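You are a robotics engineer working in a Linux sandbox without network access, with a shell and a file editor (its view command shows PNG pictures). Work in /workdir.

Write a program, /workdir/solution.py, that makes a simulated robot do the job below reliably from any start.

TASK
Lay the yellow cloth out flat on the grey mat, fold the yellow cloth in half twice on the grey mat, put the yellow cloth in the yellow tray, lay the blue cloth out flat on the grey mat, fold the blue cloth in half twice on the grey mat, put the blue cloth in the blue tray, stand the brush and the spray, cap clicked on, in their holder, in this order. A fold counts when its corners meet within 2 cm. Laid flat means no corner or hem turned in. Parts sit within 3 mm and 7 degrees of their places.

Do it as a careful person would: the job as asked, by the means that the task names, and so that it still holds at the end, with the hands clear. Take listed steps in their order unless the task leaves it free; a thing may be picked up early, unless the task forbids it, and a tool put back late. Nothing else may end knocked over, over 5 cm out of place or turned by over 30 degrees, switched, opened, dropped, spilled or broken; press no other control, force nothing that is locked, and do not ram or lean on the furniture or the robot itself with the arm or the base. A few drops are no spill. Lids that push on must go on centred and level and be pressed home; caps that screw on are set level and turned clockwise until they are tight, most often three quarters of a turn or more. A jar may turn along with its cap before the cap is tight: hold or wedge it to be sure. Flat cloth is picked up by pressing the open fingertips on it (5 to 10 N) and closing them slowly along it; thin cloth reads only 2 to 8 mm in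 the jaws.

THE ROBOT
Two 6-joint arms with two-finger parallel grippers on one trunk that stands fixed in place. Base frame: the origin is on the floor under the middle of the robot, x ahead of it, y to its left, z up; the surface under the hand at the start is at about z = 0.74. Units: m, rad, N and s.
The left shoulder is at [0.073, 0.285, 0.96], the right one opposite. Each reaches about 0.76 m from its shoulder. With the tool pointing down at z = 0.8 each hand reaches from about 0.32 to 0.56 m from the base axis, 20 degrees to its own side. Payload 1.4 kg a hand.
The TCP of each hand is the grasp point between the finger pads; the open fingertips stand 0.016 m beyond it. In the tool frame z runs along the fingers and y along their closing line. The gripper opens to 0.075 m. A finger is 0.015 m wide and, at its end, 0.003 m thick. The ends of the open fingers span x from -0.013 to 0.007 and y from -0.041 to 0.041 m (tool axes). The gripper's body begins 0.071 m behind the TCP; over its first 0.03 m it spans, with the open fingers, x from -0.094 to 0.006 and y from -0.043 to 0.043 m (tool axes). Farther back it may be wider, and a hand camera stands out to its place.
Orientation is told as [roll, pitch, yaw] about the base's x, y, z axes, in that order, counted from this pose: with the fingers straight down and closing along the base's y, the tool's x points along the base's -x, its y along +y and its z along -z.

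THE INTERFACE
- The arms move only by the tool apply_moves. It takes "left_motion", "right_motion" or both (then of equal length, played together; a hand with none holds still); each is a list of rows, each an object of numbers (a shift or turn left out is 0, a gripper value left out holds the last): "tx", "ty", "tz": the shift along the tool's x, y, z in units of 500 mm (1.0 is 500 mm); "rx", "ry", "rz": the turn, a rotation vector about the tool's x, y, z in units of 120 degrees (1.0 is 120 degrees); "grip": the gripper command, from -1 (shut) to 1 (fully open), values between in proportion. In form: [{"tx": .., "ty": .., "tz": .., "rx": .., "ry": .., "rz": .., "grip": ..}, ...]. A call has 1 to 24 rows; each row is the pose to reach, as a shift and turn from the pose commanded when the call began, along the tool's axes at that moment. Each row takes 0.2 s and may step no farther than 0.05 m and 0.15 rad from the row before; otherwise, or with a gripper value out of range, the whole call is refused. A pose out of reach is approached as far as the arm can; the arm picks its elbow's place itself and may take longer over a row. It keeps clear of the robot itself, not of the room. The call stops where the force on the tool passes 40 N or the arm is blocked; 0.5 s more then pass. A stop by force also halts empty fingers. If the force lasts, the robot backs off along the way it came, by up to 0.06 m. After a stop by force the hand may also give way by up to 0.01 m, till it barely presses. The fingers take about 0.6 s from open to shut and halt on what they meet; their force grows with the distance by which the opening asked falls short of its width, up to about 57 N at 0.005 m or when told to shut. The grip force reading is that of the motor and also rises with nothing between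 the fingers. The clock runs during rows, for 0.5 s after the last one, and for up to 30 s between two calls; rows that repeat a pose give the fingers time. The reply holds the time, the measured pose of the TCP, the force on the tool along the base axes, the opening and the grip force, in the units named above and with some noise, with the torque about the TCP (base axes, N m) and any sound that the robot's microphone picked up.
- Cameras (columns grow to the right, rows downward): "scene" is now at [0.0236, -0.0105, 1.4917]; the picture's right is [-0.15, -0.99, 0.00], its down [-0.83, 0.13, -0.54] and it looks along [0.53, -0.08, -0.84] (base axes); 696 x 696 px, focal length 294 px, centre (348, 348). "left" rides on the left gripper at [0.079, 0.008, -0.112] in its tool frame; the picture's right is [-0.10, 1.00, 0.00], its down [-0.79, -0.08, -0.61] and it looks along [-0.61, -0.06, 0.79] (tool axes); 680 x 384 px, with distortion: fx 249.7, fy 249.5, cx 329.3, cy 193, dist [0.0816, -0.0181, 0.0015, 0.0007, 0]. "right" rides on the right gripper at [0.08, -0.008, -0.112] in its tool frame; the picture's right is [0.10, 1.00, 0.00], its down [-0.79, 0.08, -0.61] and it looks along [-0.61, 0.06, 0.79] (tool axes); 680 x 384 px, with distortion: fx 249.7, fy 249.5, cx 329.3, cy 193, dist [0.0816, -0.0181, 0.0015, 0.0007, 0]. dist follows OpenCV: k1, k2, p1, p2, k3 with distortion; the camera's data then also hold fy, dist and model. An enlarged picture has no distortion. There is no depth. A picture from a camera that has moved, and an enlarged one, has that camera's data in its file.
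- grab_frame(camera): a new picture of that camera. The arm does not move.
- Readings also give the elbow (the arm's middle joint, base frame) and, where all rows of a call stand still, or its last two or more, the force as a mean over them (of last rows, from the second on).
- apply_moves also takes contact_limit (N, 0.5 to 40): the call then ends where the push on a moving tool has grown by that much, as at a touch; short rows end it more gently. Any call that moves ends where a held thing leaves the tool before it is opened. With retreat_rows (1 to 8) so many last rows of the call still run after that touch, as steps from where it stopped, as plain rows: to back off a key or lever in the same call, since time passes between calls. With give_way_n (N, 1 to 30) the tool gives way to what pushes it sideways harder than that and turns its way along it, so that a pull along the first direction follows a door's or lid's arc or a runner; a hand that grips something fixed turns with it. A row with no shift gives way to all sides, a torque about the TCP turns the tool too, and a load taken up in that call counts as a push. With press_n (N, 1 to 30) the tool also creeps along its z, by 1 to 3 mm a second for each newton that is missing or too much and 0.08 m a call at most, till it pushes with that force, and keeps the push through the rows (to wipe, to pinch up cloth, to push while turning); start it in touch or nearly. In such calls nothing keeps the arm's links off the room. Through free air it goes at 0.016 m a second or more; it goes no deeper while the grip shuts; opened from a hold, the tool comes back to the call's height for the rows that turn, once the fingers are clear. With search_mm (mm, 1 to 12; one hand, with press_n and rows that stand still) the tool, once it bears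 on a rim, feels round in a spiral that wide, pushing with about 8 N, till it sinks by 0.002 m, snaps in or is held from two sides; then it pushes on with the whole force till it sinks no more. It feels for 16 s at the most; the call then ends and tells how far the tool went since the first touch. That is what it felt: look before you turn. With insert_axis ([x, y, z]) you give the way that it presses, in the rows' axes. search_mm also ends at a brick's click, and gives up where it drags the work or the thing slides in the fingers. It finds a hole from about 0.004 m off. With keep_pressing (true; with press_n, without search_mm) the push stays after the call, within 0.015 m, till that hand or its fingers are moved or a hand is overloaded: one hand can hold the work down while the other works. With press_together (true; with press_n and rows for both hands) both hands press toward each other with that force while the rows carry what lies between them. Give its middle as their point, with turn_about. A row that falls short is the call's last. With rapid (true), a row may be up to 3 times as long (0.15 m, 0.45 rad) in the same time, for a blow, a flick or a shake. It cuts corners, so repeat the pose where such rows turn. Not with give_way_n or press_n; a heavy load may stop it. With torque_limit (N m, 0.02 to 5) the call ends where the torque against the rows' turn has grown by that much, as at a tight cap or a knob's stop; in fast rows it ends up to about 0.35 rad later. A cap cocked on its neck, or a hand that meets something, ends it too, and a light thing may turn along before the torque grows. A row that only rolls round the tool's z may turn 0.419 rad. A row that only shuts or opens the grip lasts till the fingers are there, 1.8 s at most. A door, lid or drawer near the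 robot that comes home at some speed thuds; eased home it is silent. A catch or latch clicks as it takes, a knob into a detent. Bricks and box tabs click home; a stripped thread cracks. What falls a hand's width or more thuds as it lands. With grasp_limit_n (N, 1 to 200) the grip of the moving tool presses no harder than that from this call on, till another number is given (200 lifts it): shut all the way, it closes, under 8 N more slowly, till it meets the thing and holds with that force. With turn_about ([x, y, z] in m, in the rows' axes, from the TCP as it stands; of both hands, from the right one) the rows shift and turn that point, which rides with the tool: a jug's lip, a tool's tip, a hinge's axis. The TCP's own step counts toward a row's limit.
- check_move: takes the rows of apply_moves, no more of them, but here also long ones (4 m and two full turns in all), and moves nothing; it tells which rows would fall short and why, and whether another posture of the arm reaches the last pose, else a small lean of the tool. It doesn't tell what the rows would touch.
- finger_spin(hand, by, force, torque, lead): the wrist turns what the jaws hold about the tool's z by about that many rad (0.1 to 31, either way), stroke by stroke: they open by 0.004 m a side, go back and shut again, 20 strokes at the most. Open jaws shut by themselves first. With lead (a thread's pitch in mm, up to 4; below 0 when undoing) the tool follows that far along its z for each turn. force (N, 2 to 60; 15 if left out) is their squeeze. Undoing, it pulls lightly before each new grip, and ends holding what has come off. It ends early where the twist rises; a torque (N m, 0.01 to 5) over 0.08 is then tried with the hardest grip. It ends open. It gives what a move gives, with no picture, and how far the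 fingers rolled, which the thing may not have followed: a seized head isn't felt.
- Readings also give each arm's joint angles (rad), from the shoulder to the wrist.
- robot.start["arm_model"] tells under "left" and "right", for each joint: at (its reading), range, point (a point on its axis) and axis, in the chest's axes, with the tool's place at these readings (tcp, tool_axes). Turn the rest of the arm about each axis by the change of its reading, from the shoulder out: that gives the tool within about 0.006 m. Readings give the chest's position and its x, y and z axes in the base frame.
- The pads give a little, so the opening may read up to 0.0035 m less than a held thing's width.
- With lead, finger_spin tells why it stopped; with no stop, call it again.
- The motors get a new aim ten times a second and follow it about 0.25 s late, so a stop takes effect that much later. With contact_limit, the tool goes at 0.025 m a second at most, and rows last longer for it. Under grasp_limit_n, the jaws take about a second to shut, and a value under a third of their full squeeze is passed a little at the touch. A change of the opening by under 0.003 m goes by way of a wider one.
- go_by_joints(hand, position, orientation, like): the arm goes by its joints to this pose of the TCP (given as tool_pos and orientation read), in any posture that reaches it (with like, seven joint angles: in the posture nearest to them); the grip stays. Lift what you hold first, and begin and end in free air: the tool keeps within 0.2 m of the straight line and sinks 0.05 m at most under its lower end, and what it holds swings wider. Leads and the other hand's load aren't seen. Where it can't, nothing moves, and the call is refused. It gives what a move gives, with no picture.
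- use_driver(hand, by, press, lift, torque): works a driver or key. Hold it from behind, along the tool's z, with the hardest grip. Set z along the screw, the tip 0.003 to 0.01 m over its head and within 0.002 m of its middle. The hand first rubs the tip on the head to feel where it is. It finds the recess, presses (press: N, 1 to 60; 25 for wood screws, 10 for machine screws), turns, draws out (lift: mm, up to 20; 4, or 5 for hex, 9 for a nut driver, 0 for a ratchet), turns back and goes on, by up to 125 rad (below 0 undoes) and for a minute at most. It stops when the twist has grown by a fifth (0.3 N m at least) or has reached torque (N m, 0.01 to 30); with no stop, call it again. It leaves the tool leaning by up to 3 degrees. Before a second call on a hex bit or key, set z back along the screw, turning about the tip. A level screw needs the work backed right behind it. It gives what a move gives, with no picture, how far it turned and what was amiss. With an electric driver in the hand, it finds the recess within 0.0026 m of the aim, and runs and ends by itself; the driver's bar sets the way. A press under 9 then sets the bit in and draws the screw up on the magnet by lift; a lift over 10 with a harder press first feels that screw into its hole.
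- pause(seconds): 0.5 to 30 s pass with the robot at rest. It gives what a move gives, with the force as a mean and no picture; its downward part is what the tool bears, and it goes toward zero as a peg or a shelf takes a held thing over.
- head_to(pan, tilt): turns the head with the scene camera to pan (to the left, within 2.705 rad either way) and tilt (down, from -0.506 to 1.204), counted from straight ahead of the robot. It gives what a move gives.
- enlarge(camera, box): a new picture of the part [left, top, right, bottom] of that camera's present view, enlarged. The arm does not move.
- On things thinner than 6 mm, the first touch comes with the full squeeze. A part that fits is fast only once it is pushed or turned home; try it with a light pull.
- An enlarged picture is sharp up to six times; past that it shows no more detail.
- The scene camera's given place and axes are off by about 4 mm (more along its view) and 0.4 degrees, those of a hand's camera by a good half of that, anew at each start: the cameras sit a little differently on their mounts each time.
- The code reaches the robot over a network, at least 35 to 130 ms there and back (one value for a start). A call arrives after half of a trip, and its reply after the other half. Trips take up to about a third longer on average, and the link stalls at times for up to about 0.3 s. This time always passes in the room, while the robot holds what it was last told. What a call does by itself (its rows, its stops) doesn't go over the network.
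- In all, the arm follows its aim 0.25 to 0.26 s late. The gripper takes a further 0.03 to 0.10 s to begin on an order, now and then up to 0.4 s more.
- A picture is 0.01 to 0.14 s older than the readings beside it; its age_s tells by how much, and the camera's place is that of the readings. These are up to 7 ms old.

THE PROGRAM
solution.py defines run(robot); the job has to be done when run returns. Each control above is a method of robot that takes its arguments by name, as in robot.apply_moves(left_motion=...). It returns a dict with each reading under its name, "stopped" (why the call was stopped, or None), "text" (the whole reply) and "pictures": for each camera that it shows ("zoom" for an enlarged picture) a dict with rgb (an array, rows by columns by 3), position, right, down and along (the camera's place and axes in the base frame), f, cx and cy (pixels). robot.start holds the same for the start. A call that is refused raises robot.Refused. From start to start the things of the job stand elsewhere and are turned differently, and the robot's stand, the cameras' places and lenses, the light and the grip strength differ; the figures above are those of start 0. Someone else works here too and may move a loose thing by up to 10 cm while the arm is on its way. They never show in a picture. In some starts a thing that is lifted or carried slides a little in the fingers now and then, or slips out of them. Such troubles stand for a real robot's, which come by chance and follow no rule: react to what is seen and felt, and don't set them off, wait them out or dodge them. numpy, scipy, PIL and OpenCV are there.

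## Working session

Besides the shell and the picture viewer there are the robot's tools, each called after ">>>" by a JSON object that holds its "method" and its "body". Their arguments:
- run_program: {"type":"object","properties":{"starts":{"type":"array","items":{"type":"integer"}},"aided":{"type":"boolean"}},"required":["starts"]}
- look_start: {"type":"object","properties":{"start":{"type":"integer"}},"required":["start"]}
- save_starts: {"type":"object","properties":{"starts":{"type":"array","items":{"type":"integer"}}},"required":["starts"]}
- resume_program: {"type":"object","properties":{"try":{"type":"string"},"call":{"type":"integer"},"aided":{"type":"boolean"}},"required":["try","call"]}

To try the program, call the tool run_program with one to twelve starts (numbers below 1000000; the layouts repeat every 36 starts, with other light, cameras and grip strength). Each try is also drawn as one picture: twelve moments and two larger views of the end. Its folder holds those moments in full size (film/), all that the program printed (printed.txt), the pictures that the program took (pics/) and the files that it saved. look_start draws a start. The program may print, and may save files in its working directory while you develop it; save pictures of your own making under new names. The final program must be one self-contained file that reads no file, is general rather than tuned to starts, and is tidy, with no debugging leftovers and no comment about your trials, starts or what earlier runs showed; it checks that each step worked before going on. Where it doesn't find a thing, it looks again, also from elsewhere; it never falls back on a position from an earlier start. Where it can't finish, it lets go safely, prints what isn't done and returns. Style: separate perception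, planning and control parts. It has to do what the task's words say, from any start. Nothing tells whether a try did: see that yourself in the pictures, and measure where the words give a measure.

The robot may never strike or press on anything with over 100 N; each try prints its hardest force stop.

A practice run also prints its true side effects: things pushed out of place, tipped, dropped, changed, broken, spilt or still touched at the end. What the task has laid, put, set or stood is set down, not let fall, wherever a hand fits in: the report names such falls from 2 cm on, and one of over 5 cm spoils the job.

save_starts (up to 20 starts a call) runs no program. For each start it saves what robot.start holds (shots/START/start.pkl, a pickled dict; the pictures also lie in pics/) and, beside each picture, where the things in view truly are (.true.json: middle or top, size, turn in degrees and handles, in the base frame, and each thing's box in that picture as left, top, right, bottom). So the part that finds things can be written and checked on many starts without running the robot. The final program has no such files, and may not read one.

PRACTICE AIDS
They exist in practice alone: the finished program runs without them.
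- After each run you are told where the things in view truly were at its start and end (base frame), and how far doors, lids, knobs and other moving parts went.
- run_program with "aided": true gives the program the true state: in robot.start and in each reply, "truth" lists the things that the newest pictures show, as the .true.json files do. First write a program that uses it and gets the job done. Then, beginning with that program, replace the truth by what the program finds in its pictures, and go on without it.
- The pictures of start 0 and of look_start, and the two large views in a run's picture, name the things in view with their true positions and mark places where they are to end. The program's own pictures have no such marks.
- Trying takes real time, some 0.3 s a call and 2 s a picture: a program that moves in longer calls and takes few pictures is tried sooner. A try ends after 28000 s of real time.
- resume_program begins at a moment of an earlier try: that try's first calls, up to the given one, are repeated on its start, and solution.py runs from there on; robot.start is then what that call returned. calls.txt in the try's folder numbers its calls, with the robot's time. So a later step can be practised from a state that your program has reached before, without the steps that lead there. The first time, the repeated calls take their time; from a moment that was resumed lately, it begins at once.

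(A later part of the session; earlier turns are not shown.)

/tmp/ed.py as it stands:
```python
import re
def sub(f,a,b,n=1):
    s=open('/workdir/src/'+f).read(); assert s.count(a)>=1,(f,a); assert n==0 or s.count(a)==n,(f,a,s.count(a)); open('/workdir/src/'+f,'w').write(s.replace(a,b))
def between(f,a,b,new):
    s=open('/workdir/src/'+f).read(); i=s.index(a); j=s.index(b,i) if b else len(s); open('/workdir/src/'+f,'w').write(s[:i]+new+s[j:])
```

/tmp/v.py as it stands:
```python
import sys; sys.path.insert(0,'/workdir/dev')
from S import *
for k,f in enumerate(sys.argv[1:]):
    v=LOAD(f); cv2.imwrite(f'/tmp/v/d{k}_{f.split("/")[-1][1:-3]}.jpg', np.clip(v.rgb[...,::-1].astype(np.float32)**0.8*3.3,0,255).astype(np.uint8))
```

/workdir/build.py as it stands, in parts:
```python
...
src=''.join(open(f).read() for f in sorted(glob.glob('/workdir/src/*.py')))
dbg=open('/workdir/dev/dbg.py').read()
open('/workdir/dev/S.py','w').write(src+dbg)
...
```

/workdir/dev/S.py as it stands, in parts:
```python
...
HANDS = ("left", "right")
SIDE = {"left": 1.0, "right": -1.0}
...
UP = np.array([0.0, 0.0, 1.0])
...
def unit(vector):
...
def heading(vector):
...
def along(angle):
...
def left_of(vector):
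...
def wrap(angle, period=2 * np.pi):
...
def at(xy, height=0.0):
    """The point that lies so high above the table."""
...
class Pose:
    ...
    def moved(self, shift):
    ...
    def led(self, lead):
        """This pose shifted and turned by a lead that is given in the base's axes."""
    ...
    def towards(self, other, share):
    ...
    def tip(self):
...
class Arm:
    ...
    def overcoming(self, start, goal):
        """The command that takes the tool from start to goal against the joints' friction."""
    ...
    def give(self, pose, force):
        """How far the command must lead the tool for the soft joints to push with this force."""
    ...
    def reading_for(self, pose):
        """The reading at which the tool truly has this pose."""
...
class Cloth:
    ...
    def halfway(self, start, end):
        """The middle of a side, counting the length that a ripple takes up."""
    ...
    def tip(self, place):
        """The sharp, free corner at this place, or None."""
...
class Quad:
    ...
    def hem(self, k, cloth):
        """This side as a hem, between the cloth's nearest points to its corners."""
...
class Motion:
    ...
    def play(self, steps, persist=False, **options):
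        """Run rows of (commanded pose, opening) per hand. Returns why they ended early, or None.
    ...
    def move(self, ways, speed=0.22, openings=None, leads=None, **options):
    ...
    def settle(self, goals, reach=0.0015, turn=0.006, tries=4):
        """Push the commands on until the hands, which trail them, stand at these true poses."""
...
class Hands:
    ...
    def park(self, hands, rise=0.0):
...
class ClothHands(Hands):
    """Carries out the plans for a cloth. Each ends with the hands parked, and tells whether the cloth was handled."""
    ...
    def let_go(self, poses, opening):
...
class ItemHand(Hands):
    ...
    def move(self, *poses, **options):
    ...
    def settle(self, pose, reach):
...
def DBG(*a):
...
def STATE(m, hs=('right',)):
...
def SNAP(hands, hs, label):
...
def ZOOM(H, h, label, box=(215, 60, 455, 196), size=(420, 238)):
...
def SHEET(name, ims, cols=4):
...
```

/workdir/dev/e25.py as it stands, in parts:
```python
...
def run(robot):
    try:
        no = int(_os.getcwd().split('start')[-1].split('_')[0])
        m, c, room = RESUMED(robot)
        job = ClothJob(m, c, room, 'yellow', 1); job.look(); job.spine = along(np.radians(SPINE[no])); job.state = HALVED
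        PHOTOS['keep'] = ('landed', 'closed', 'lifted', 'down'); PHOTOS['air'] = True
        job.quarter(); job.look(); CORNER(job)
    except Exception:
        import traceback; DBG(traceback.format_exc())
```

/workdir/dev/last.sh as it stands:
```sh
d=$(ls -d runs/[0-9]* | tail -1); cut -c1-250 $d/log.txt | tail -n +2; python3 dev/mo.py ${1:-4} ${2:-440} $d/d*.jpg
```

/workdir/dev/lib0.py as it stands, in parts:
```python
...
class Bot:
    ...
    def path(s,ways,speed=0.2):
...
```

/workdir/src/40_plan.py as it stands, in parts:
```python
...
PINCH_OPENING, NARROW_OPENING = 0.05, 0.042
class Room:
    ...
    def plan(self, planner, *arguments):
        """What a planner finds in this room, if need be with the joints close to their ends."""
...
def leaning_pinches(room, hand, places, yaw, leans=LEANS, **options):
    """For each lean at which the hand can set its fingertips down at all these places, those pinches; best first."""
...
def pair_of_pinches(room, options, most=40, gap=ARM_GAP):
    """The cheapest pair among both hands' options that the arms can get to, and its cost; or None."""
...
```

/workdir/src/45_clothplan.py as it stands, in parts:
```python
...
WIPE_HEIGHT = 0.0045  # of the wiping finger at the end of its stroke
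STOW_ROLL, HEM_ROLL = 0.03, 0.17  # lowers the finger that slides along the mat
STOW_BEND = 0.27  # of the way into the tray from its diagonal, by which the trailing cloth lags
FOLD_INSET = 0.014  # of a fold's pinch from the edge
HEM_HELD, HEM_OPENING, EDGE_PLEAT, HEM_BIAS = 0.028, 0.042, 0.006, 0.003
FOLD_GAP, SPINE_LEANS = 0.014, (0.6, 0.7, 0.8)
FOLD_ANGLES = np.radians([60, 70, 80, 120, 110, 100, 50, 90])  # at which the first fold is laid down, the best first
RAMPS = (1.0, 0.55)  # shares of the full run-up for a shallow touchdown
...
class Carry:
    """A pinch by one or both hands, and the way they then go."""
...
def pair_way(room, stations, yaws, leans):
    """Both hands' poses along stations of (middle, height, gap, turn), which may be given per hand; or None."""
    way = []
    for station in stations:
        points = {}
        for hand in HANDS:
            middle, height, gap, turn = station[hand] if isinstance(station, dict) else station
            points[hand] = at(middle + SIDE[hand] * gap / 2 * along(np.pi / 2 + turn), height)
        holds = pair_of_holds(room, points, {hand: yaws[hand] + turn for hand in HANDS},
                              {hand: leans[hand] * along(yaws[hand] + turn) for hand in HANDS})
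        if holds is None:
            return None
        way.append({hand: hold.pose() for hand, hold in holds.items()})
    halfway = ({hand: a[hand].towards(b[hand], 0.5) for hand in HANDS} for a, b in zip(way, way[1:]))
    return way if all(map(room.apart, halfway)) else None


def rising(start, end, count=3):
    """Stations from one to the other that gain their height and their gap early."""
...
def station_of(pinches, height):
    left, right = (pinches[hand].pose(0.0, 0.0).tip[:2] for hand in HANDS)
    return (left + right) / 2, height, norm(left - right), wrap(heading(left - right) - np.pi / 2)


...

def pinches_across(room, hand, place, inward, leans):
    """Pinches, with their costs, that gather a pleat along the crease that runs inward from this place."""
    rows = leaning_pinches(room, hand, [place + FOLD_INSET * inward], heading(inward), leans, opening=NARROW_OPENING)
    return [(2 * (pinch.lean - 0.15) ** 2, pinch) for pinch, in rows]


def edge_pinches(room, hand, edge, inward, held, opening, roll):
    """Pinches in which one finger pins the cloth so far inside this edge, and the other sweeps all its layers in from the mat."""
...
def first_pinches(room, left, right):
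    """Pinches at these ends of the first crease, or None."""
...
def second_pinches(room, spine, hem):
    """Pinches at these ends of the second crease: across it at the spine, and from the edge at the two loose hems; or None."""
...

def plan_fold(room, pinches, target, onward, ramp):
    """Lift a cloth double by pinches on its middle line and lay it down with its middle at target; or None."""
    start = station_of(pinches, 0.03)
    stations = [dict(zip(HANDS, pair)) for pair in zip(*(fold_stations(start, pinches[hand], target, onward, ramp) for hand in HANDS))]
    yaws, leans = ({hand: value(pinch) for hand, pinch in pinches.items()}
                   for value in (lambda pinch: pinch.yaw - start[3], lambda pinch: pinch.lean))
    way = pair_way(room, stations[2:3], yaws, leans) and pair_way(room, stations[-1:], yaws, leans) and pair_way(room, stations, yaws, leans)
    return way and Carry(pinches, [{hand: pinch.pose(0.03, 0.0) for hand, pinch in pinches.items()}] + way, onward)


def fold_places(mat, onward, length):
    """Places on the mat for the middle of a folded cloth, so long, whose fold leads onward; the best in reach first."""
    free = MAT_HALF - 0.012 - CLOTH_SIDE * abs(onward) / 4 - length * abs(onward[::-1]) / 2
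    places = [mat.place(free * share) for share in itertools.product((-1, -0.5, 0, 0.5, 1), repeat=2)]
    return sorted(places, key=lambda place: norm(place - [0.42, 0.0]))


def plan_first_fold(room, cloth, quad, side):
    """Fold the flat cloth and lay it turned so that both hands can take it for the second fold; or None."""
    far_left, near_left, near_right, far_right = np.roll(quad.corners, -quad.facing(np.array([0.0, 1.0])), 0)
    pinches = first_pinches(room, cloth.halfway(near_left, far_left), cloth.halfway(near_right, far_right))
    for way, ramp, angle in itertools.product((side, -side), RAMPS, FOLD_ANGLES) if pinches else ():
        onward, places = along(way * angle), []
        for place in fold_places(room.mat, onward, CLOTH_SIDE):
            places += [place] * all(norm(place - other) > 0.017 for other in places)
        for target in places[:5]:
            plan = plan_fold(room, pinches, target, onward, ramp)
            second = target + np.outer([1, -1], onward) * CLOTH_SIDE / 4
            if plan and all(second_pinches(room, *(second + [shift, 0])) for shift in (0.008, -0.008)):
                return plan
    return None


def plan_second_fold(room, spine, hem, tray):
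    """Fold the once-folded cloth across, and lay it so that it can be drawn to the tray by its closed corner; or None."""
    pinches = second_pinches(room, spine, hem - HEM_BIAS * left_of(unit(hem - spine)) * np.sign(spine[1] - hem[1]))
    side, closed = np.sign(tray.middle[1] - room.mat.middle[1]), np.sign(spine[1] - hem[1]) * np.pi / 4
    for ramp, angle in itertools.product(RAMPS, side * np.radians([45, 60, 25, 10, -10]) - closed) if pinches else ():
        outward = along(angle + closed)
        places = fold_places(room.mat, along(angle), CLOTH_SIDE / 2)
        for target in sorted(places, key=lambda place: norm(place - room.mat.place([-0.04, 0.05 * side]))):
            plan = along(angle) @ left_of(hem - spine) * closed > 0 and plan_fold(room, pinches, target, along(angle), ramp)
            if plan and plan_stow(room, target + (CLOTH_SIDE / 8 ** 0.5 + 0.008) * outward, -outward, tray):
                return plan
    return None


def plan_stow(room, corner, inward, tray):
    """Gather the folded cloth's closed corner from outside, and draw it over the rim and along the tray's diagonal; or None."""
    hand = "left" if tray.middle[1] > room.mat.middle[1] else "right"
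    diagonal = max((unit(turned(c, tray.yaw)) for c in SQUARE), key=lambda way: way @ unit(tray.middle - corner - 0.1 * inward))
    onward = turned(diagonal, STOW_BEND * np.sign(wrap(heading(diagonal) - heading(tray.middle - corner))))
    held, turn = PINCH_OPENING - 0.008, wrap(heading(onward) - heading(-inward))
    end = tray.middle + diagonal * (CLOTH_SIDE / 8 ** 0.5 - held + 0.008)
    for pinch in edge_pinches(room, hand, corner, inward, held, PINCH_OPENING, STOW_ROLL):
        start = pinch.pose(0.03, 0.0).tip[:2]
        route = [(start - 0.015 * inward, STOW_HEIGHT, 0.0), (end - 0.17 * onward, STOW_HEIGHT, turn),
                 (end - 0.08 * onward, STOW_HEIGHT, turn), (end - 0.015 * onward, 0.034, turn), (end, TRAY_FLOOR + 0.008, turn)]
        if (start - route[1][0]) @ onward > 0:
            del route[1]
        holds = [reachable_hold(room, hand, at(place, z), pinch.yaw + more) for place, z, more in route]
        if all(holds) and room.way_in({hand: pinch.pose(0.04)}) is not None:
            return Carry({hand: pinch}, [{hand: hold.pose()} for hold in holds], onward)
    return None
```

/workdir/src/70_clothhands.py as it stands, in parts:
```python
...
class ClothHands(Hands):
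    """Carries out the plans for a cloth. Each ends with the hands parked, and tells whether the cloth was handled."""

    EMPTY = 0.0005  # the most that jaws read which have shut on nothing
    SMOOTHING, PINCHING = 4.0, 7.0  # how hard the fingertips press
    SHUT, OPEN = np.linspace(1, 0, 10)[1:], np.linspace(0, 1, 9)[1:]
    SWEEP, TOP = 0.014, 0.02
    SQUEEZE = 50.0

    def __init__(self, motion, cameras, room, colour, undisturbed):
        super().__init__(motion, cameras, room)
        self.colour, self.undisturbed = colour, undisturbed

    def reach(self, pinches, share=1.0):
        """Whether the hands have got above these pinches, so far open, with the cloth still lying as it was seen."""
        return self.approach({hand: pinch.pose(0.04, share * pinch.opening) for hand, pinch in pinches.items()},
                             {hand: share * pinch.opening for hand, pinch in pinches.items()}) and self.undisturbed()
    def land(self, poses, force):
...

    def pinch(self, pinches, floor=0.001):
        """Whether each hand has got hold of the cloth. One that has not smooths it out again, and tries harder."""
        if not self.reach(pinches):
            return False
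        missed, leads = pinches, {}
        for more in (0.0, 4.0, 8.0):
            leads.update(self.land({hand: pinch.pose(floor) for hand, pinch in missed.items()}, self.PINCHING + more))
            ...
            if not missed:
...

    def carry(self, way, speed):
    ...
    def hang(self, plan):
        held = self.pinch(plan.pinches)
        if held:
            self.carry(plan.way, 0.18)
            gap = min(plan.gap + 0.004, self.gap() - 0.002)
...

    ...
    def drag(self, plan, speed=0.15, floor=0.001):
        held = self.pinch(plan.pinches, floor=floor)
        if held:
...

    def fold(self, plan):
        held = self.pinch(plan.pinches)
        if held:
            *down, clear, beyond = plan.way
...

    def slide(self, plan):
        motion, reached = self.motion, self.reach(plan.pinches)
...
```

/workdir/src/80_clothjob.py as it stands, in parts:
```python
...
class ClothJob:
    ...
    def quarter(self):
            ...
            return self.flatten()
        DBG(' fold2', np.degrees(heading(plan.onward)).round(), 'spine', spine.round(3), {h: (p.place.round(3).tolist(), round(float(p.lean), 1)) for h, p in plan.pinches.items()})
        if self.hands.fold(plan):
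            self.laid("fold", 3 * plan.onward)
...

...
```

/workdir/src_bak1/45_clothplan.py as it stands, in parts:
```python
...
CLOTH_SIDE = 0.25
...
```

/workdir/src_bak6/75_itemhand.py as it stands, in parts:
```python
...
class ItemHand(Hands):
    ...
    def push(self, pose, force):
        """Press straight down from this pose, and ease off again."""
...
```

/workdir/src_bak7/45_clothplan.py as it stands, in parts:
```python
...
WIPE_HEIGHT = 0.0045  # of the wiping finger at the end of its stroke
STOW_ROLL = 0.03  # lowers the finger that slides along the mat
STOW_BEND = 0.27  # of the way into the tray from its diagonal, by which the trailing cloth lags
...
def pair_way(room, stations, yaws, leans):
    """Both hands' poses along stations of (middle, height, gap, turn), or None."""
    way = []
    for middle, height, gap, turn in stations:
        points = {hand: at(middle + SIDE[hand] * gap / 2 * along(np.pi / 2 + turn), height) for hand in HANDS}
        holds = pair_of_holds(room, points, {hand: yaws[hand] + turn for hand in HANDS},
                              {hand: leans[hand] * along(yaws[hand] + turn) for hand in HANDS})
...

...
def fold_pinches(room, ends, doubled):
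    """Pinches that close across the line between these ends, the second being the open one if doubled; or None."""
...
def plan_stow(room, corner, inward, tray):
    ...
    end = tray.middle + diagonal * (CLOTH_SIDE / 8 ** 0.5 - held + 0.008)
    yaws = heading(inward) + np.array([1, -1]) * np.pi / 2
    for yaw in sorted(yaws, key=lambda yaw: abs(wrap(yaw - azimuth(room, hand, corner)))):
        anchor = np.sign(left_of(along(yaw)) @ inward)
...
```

View /tmp/a.png

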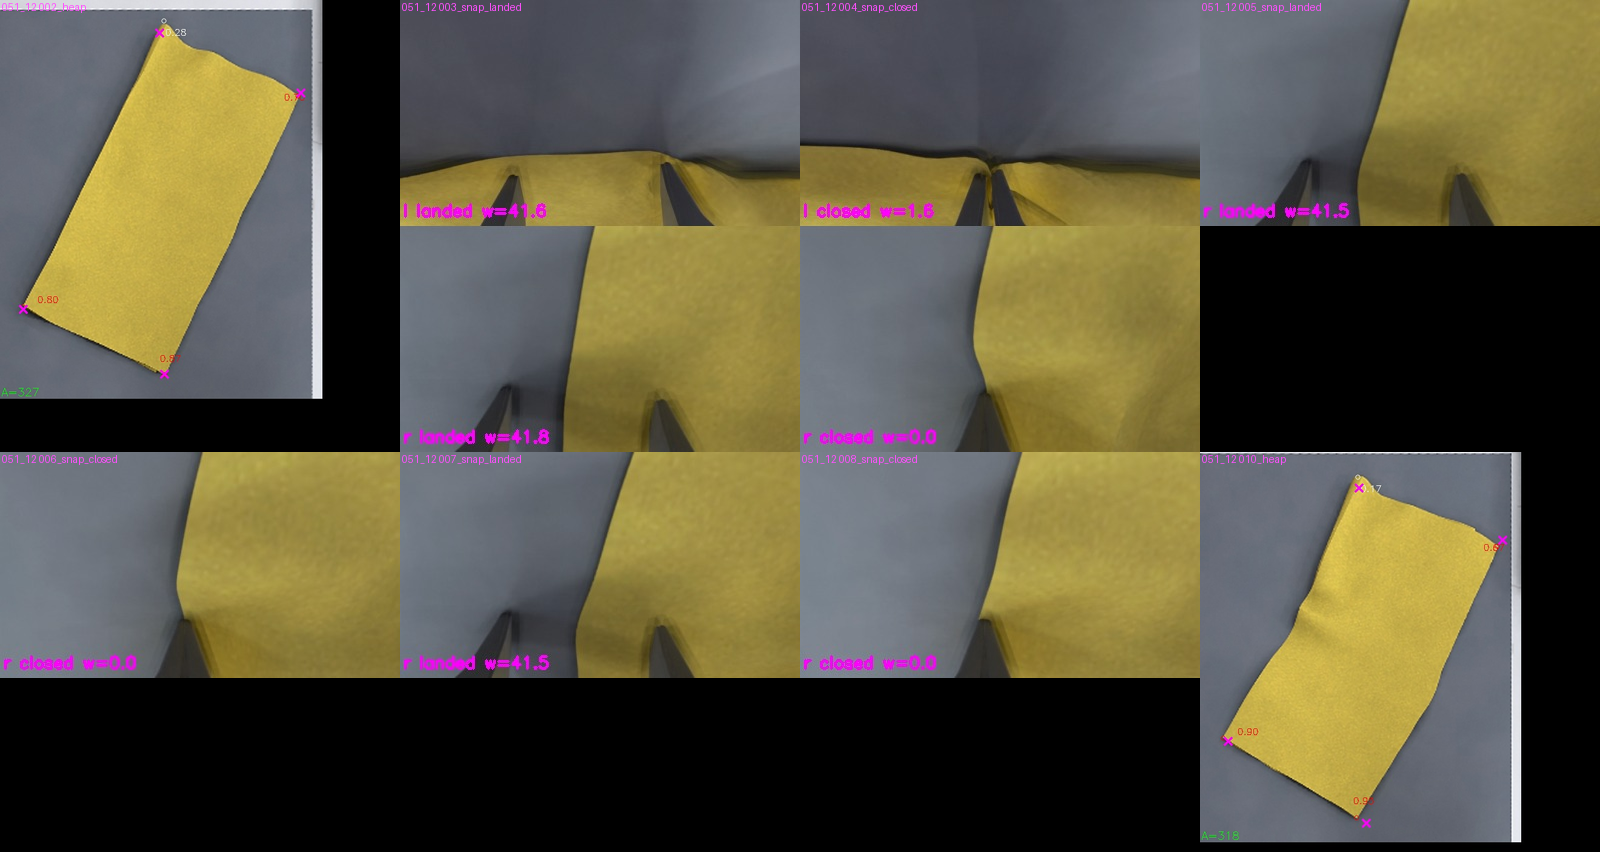

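```bash
cd /workdir; cat > /tmp/ed1.py <<'E'
import sys; sys.path.insert(0,'/workdir/dev')
from ed import *
F='45_clothplan.py'
between(F,'def pinches_across(','def fold_places(','''def fold_pinches(room, ends, insets):
    """Pinches that close across the line between these ends, so far from each; or None."""
    line = unit(ends[1] - ends[0])
    places = sorted([ends[0] + insets[0] * line, ends[1] - insets[1] * line], key=lambda place: -place[1])
    options = {hand: sorted(((2 * (pinch.lean - 0.15) ** 2, pinch) for pinch, in
                             leaning_pinches(room, hand, [place], heading(other - place), opening=NARROW_OPENING)),
                            key=lambda option: option[0])
               for hand, place, other in zip(HANDS, places, places[::-1])}
    pair = pair_of_pinches(room, options)
    return pair and pair[1]


def plan_fold(room, pinches, target, onward, ramp):
    """Lift a cloth double by pinches on its middle line and lay it down with its middle at target; or None."""
    start, pleat = station_of(pinches, 0.03), pinches["left"].opening / 2
    gap, turn = start[2] + 0.003, start[3] + wrap(heading(onward) - start[3], np.pi)
    length = CLOTH_SIDE / 2 - pleat
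    end = target + onward * (length - CLOTH_SIDE / 4)
    steps = [(length + 0.11 * ramp, length + 0.02), (length + 0.015 + 0.05 * ramp, length + 0.003), (length + 0.02, length - 0.015),
             (length / 2 + 0.03, length / 2), (0.055, 0.03), (0.016, 0.026), (0.0, 0.009),
             (-0.004, 0.013), (-pleat - 0.008, 0.014)]  # the open jaws topple the pleat, clear of the upper layer
    stations = [(end - onward * short, height, gap, turn) for short, height in steps]
    yaws, leans = ({hand: value(pinch) for hand, pinch in pinches.items()}
                   for value in (lambda pinch: pinch.yaw - start[3], lambda pinch: pinch.lean))
    way = (pair_way(room, stations[:1], yaws, leans) and pair_way(room, stations[-1:], yaws, leans)
           and pair_way(room, rising((start[0], length + 0.025, gap, start[3]), stations[0], 2) + stations[1:], yaws, leans))
    return way and Carry(pinches, [{hand: pinch.pose(0.03) for hand, pinch in pinches.items()}] + way, onward)


''')
sub(F,'''    """Both hands' poses along stations of (middle, height, gap, turn), which may be given per hand; or None."""
    way = []
    for station in stations:
        points = {}
        for hand in HANDS:
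            middle, height, gap, turn = station[hand] if isinstance(station, dict) else station
            points[hand] = at(middle + SIDE[hand] * gap / 2 * along(np.pi / 2 + turn), height)
''','''    """Both hands' poses along stations of (middle, height, gap, turn), or None."""
    way = []
    for middle, height, gap, turn in stations:
        points = {hand: at(middle + SIDE[hand] * gap / 2 * along(np.pi / 2 + turn), height) for hand in HANDS}
''')
sub(F,'''    left, right = (pinches[hand].pose(0.0, 0.0).tip[:2] for hand in HANDS)
''','''    left, right = (pinches[hand].place for hand in HANDS)
''')
sub(F,'first_pinches(room, cloth.halfway(near_left, far_left), cloth.halfway(near_right, far_right))','fold_pinches(room, [cloth.halfway(near_left, far_left), cloth.halfway(near_right, far_right)], [FOLD_INSET] * 2)')
sub(F,'second_pinches(room, *(second + [shift, 0]))','fold_pinches(room, second + [shift, 0], SECOND_INSETS)')
sub(F,'second_pinches(room, spine, hem - HEM_BIAS * left_of(unit(hem - spine)) * np.sign(spine[1] - hem[1]))','fold_pinches(room, [spine, hem], SECOND_INSETS)')
sub(F,'along(angle) @ left_of(hem - spine) * closed > 0 and plan_fold','plan_fold')
sub(F,'''HEM_HELD, HEM_OPENING, EDGE_PLEAT, HEM_BIAS = 0.028, 0.042, 0.006, 0.003
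FOLD_GAP, SPINE_LEANS = 0.014, (0.6, 0.7, 0.8)
''','''SECOND_INSETS = (0.015, 0.012)  # the same at the spine and at the hems of the once-folded cloth
''')
sub(F,'STOW_ROLL, HEM_ROLL = 0.03, 0.17 ','STOW_ROLL = 0.03 ')
old=open('/workdir/src_bak7/45_clothplan.py').read(); between(F,'    for pinch in edge_pinches(room, hand, corner',None,old[old.index('    yaws = heading(inward) + np.array([1, -1]) * np.pi / 2\n    for yaw in sorted(yaws'):])
open('/workdir/src/40_plan.py','w').write(open('/workdir/src_bak7/40_plan.py').read())
H='70_clothhands.py'
sub(H,'''    def pinch(self, pinches, floor=0.001):
        """Whether each hand has got hold of the cloth. One that has not smooths it out again, and tries harder."""
        if not self.reach(pinches):
            return False
''','''    def pinch(self, pinches, floor=0.001):
        """Whether each hand has got hold of the cloth. One that has not smooths it out again, and tries harder."""
''')
sub(H,'held = self.pinch(plan.pinches)\n        if held:\n            self.carry(plan.way, 0.18)','held = self.reach(plan.pinches) and self.pinch(plan.pinches)\n        if held:\n            self.carry(plan.way, 0.18)',2)
sub(H,'held = self.pinch(plan.pinches, floor=floor)','held = self.reach(plan.pinches) and self.pinch(plan.pinches, floor)')
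sub(H,'''    def fold(self, plan):
        held = self.pinch(plan.pinches)
''','''    def bare(self, pinches, hand):
        """Whether this hand has slid the upper of two layers inward, so that its pinch can take the lower one."""
        inward = along(pinches[hand].yaw)
        waiting = {name: replace(pinch, place=pinch.place + (self.BARE_FROM if name == hand else self.BARE_TO) * inward) for name, pinch in pinches.items()}
        if not self.reach(waiting):
            return False
        self.push({hand: waiting[hand].pose(0.001)}, {hand: (self.BARE_TO - self.BARE_FROM) * inward})
        self.motion.move({hand: [pinches[hand].pose(0.012)]}, speed=0.15)
        return True

    def fold(self, plan, hem_hand=None):
        held = (self.bare(plan.pinches, hem_hand) if hem_hand else self.reach(plan.pinches)) and self.pinch(plan.pinches)
''')
between(H,'    def slide(self',None,'''    def push(self, poses, shifts):
        """Press the fingertips on the cloth at these poses, take them on by these shifts, and lift them."""
        motion, rows, count = self.motion, {}, 4 + int(max(map(norm, shifts.values())) / 0.008)
        self.land(poses, self.SMOOTHING)
        SNAP(self, poses, 'unpushed')
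        for hand, pose in poses.items():
            arm, shift, start = motion.arms[hand], np.r_[shifts[hand], 0.0], motion.command[hand]
            end = arm.overcoming(arm.reading_for(pose), arm.reading_for(pose.moved(shift)))
            end = end.led(arm.give(pose, self.SMOOTHING * (0.8 * unit(shift) - 1.5 * UP))) if shift.any() else start
            rows[hand] = [(start.towards(end, min(1.0, (k + 1) / count)), motion.opening[hand]) for k in range(count + 1)]
        motion.play(rows, persist=True)
        DBG(' slid', STATE(motion, poses), [((motion.pose(h).tip - p.tip)[:2] * 1e3).round().tolist() for h, p in poses.items()], [(d * 1e3).round().tolist() for d in shifts.values()])
        SNAP(self, poses, 'pushed')
        motion.move({hand: [motion.pose(hand).moved(0.012 * UP)] for hand in poses}, speed=0.1, persist=True)

    def slide(self, plan):
        reached = self.reach(plan.pinches)
        if reached:
            self.push({hand: pinch.pose(0.001) for hand, pinch in plan.pinches.items()}, plan.shifts)
        self.park(plan.pinches, 0.04)
        return reached
''')
sub(H,'    SQUEEZE = 50.0\n','    BARE_FROM, BARE_TO = 0.004, 0.024  # how far within its pinch a hand begins and ends to slide the upper layer\n    SQUEEZE = 50.0\n')
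sub('80_clothjob.py','''spine.round(3), {h: (p.place.round(3).tolist(), round(float(p.lean), 1)) for h, p in plan.pinches.items()})
        if self.hands.fold(plan):''','''spine.round(3), {h: (p.place.round(3).tolist(), round(float(p.lean), 1)) for h, p in plan.pinches.items()})
        if self.hands.fold(plan, "left" if hem[1] > spine[1] else "right"):''')
E
python3 /tmp/ed1.py; sed -i "s/PHOTOS\['keep'\] = ('landed', 'closed', 'lifted', 'down')/PHOTOS['keep'] = ('pushed', 'landed', 'closed', 'lifted')/" dev/e25.py; python3 build.py dev/e25.py
```

```text
(no output)
```

>>> {"method": "resume_program", "body": {"try": "048_start12", "call": 90}}

```text
start 12: the program ran to its end; ended at 183 s after 45 calls; force stops 0; side effects: none; picture: runs/052_start12/film.png
truly, at the start (base frame, m): yellow cloth middle [0.353, 0.289, 0.754]; grey mat top [0.433, 0.06, 0.74], turned -90.0 degrees; yellow tray top [0.573, 0.332, 0.744], turned -90.0 degrees; blue cloth middle [0.369, -0.241, 0.755]; blue tray top [0.573, -0.212, 0.744], turned -90.0 degrees; screen spray middle [0.317, -0.435, 0.786], turned 21.0 degrees; dust brush middle [0.304, -0.31, 0.787], turned 169.0 degrees; spray cap middle [0.384, -0.343, 0.754], turned -131.0 degrees; blue tray middle [0.573, -0.212, 0.75], turned -90.0 degrees
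truly, at the end (base frame, m): yellow cloth middle [0.451, 0.041, 0.743]; grey mat top [0.433, 0.06, 0.74], turned -90.0 degrees; yellow tray top [0.573, 0.332, 0.744], turned -90.0 degrees; blue cloth middle [0.369, -0.241, 0.755]; blue tray top [0.573, -0.212, 0.744], turned -90.0 degrees; screen spray middle [0.317, -0.435, 0.786], turned 21.0 degrees; dust brush middle [0.304, -0.31, 0.787], turned 169.0 degrees; spray cap middle [0.384, -0.343, 0.754], turned -131.0 degrees
```

```bash
cd /workdir; sed -i 's/\$d\/d\*.jpg/$(ls $d\/d*.jpg | grep -v _heap)/' dev/last.sh; sh dev/last.sh 4 400
```

```text
 TRAY yellow [0.143 0.274] -0.0
SEEN yellow heap d002 A=327 len [258, 127, 254, 128] cgap [1, 4, 1, 3] hgap 3 tips [0.9, 0.7, 0.4, 0.8] over -12 [#7 t=133.1 real=14]
 fold2 -0.0 spine [0.471 0.073] {'left': ([0.465, 0.06], 0.5), 'right': ([0.424, -0.032], 0.6)}
 landed 4.0 r [ 0.427 -0.027] z=1.7 tilt=-0.2 w=41.9 g=0 F=[2. 0. 6.] t=139.9 #11 miss [[1.1, 1.8]]
 slid r [ 0.435 -0.003] z=1.9 tilt=0.0 w=41.9 g=0 F=[-4. -3.  6.] t=142.0 #12 [[9.0, 25.0]] [[8.0, 18.0]]
 landed 7.0 l [0.466 0.058] z=2.5 tilt=0.3 w=41.6 g=0 F=[ 3. -1.  9.] | r [ 0.421 -0.033] z=-0.9 tilt=0.4 w=41.9 g=0 F=[-3. -3.  9.] t=147.2 #18 miss [[0.8, -1.4], [-3.5, -0.4]]
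 closed l [0.463 0.059] z=1.9 tilt=-0.6 w=1.7 g=13 F=[-5.  1. 10.] | r [ 0.422 -0.034] z=-1.0 tilt=0.5 w=0.0 g=44 F=[-1. -1.  9.] t=150.1 #21
 squeezed l [0.463 0.059] z=2.0 tilt=-0.6 w=1.5 g=58 F=[-4.  1.  9.] | r [ 0.422 -0.034] z=-1.1 tilt=0.5 w=0.0 g=43 F=[ 0. -1. 10.] t=151.4 #22
 landed 11.0 r [ 0.417 -0.035] z=-1.0 tilt=0.6 w=41.6 g=0 F=[ 1. -0. 11.] t=158.3 #29 miss [[-7.3, -3.1]]
 closed r [ 0.418 -0.037] z=-1.0 tilt=0.5 w=0.0 g=46 F=[-1. -1.  9.] t=160.9 #31
 landed 15.0 r [ 0.416 -0.037] z=-2.3 tilt=0.5 w=41.9 g=0 F=[-1. -2. 17.] t=167.8 #37 miss [[-7.9, -4.6]]
 closed r [ 0.417 -0.038] z=-2.3 tilt=0.7 w=0.0 g=46 F=[-1. -1. 15.] t=170.6 #39
SEEN yellow heap d011 A=308 len [258, 120, 242, 127] cgap [2, 14, 4, 2] hgap 10 tips [0.6, 0.0, 0.6, 1.0] over -11 [#45 t=182.5 real=214]
Traceback (most recent call last):
  File "solution.py", line 3010, in run
    job.quarter(); job.look(); CORNER(job)
                               ~~~~~~^^^^^
  File "solution.py", line 2998, in CORNER
    H = job.hands; q = job.quad; k = int(np.argmin(q.corners @ (job.spine + job.crease))); p = q.corners[k]; h = 'right' if job.side > 0 else 'left'
                                                                ~~~~~~~~~~^~~~~~~~~~~~
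TypeError: unsupported operand type(s) for +: 'float' and 'NoneType'
```

View /tmp/a.png

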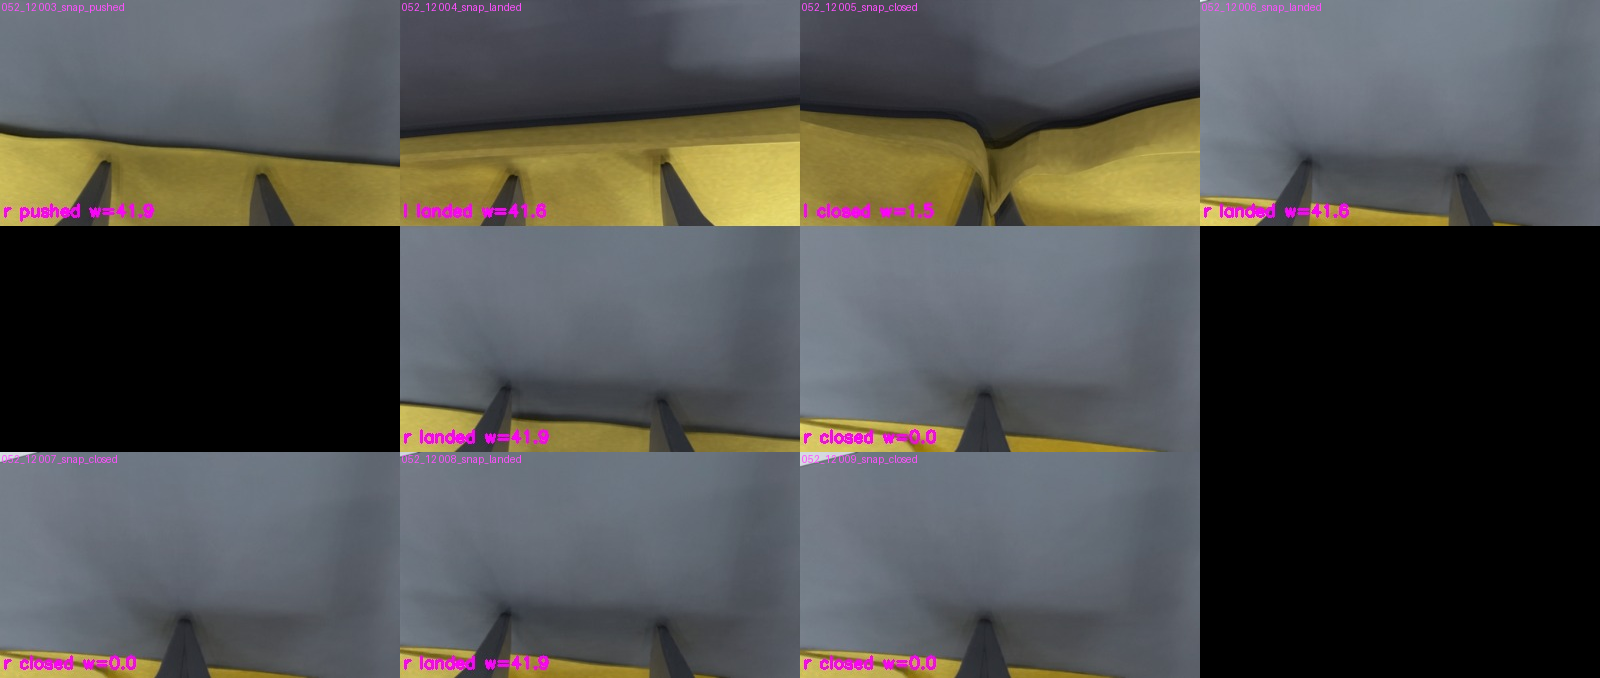

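```bash
cd /workdir; cat > dev/e26.py <<'E'
exec(open('/workdir/dev/e25.py').read()) if False else None
def fold(self, plan, hem_hand=None):
    P = plan.pinches; sh = 'left' if hem_hand == 'right' else 'right'; m = self.motion
    if not self.reach(P): return False
    ims = []
    self.PINCHING = V['fs']; self.pinch({sh: P[sh]})
    ims.append(ZOOM(self, hem_hand, 'spine closed', (170, 20, 510, 212)))
    m.move({sh: [P[sh].pose(V['lift']).moved(np.r_[V['in'] * along(P[sh].yaw), 0])]}, speed=0.1, persist=True)
    ims.append(ZOOM(self, hem_hand, 'spine lifted', (170, 20, 510, 212)))
    self.PINCHING = V['fh']; self.pinch({hem_hand: P[hem_hand]})
    ims.append(ZOOM(self, hem_hand, 'closed', (170, 20, 510, 212)))
    self.carry([{h: p.pose(0.045) for h, p in P.items()}], 0.11)
    ims.append(ZOOM(self, hem_hand, 'lifted', (170, 20, 510, 212)))
    SHEET('steps', ims, 2)
    *down, clear, beyond = plan.way
    self.carry(down[1:], 0.11); self.let_go(down[-1], 0.018); self.carry([clear], 0.06)
    m.settle(clear, reach=0.003, turn=0.05, tries=1); self.carry([beyond], 0.06)
    self.park(P, 0.05); return True
ClothHands.fold = fold
E
sed -i 1d dev/e26.py; sed -i "s/PHOTOS\['keep'\] = .*/pass/" dev/e25.py; echo "V = dict(fs=7.0, lift=0.03, fh=10.0, **{'in': 0.006}); SECOND_INSETS = (0.015, 0.022)" > /tmp/v.py; python3 build.py dev/e25.py dev/e26.py /tmp/v.py
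```

```text
(no output)
```

>>> {"method": "resume_program", "body": {"try": "048_start12", "call": 90}}

```text
start 12: the program ran to its end; ended at 176 s after 36 calls; force stops 0; side effects: none; picture: runs/053_start12/film.png
truly, at the start (base frame, m): yellow cloth middle [0.353, 0.289, 0.754]; grey mat top [0.433, 0.06, 0.74], turned -90.0 degrees; yellow tray top [0.573, 0.332, 0.744], turned -90.0 degrees; blue cloth middle [0.369, -0.241, 0.755]; blue tray top [0.573, -0.212, 0.744], turned -90.0 degrees; screen spray middle [0.317, -0.435, 0.786], turned 21.0 degrees; dust brush middle [0.304, -0.31, 0.787], turned 169.0 degrees; spray cap middle [0.384, -0.343, 0.754], turned -131.0 degrees; blue tray middle [0.573, -0.212, 0.75], turned -90.0 degrees
truly, at the end (base frame, m): yellow cloth middle [0.434, 0.098, 0.744]; grey mat top [0.433, 0.06, 0.74], turned -90.0 degrees; yellow tray top [0.573, 0.332, 0.744], turned -90.0 degrees; blue cloth middle [0.369, -0.241, 0.755]; blue tray top [0.573, -0.212, 0.744], turned -90.0 degrees; screen spray middle [0.317, -0.435, 0.786], turned 21.0 degrees; dust brush middle [0.304, -0.31, 0.787], turned 169.0 degrees; spray cap middle [0.384, -0.343, 0.754], turned -131.0 degrees; blue tray middle [0.573, -0.212, 0.75], turned -90.0 degrees; yellow tray middle [0.573, 0.332, 0.75], turned -90.0 degrees
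```

```bash
cd /workdir; sh dev/last.sh 3 660
```

```text
 TRAY yellow [0.143 0.274] -0.0
SEEN yellow heap d002 A=327 len [258, 127, 254, 128] cgap [1, 4, 1, 3] hgap 3 tips [0.9, 0.7, 0.4, 0.8] over -12 [#7 t=133.1 real=14]
 fold2 -0.0 spine [0.471 0.073] {'left': ([0.465, 0.06], 0.6), 'right': ([0.428, -0.023], 0.6)}
 landed 7.0 l [0.464 0.059] z=2.2 tilt=-0.2 w=41.6 g=0 F=[3. 1. 8.] t=141.4 #12 miss [[-0.6, -0.3]]
 closed l [0.456 0.061] z=1.9 tilt=-2.4 w=2.4 g=23 F=[-3.  2.  9.] t=144.0 #13
 squeezed l [0.456 0.061] z=2.0 tilt=-2.3 w=1.7 g=59 F=[-2.  2. 10.] t=145.3 #14
 landed 10.0 r [ 0.427 -0.023] z=-0.3 tilt=0.3 w=41.9 g=0 F=[-2. -1. 15.] t=149.5 #19 miss [[-1.0, -0.2]]
 closed r [ 0.428 -0.02 ] z=-0.1 tilt=0.2 w=3.5 g=14 F=[ 0. -0. 14.] t=152.1 #20
 squeezed r [ 0.427 -0.02 ] z=-0.0 tilt=0.2 w=2.5 g=59 F=[-2. -1. 12.] t=153.4 #21
 carried l [0.461 0.058] z=40.5 tilt=-0.9 w=1.7 g=59 F=[ 1. -2. -2.] | r [ 0.426 -0.025] z=41.7 tilt=-0.1 w=2.6 g=59 F=[ 0.  1. -4.] t=155.2 #23
 carried l [0.477 0.154] z=8.0 tilt=0.2 w=1.7 g=59 F=[-7.  0.  3.] | r [0.479 0.066] z=13.4 tilt=-0.6 w=2.8 g=60 F=[-8. -4.  4.] t=162.8 #26
 carried l [0.482 0.155] z=11.0 tilt=0.2 w=17.8 g=0 F=[-4. -1.  1.] | r [0.481 0.063] z=10.6 tilt=-0.2 w=17.5 g=0 F=[-7. -4.  2.] t=166.1 #29
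 carried l [0.506 0.155] z=11.1 tilt=0.2 w=17.8 g=0 F=[-7. -1.  2.] | r [0.508 0.061] z=12.9 tilt=-0.5 w=17.5 g=0 F=[-9. -4.  2.] t=167.4 #30
SEEN yellow fold2 d005 A=173 len [133, 128, 132, 135] cgap [7, 3, 2, 6] hgap 2 tips [0.1, 1.0, 0.9, 0.7] over -60 [#34 t=172.4 real=224]
```

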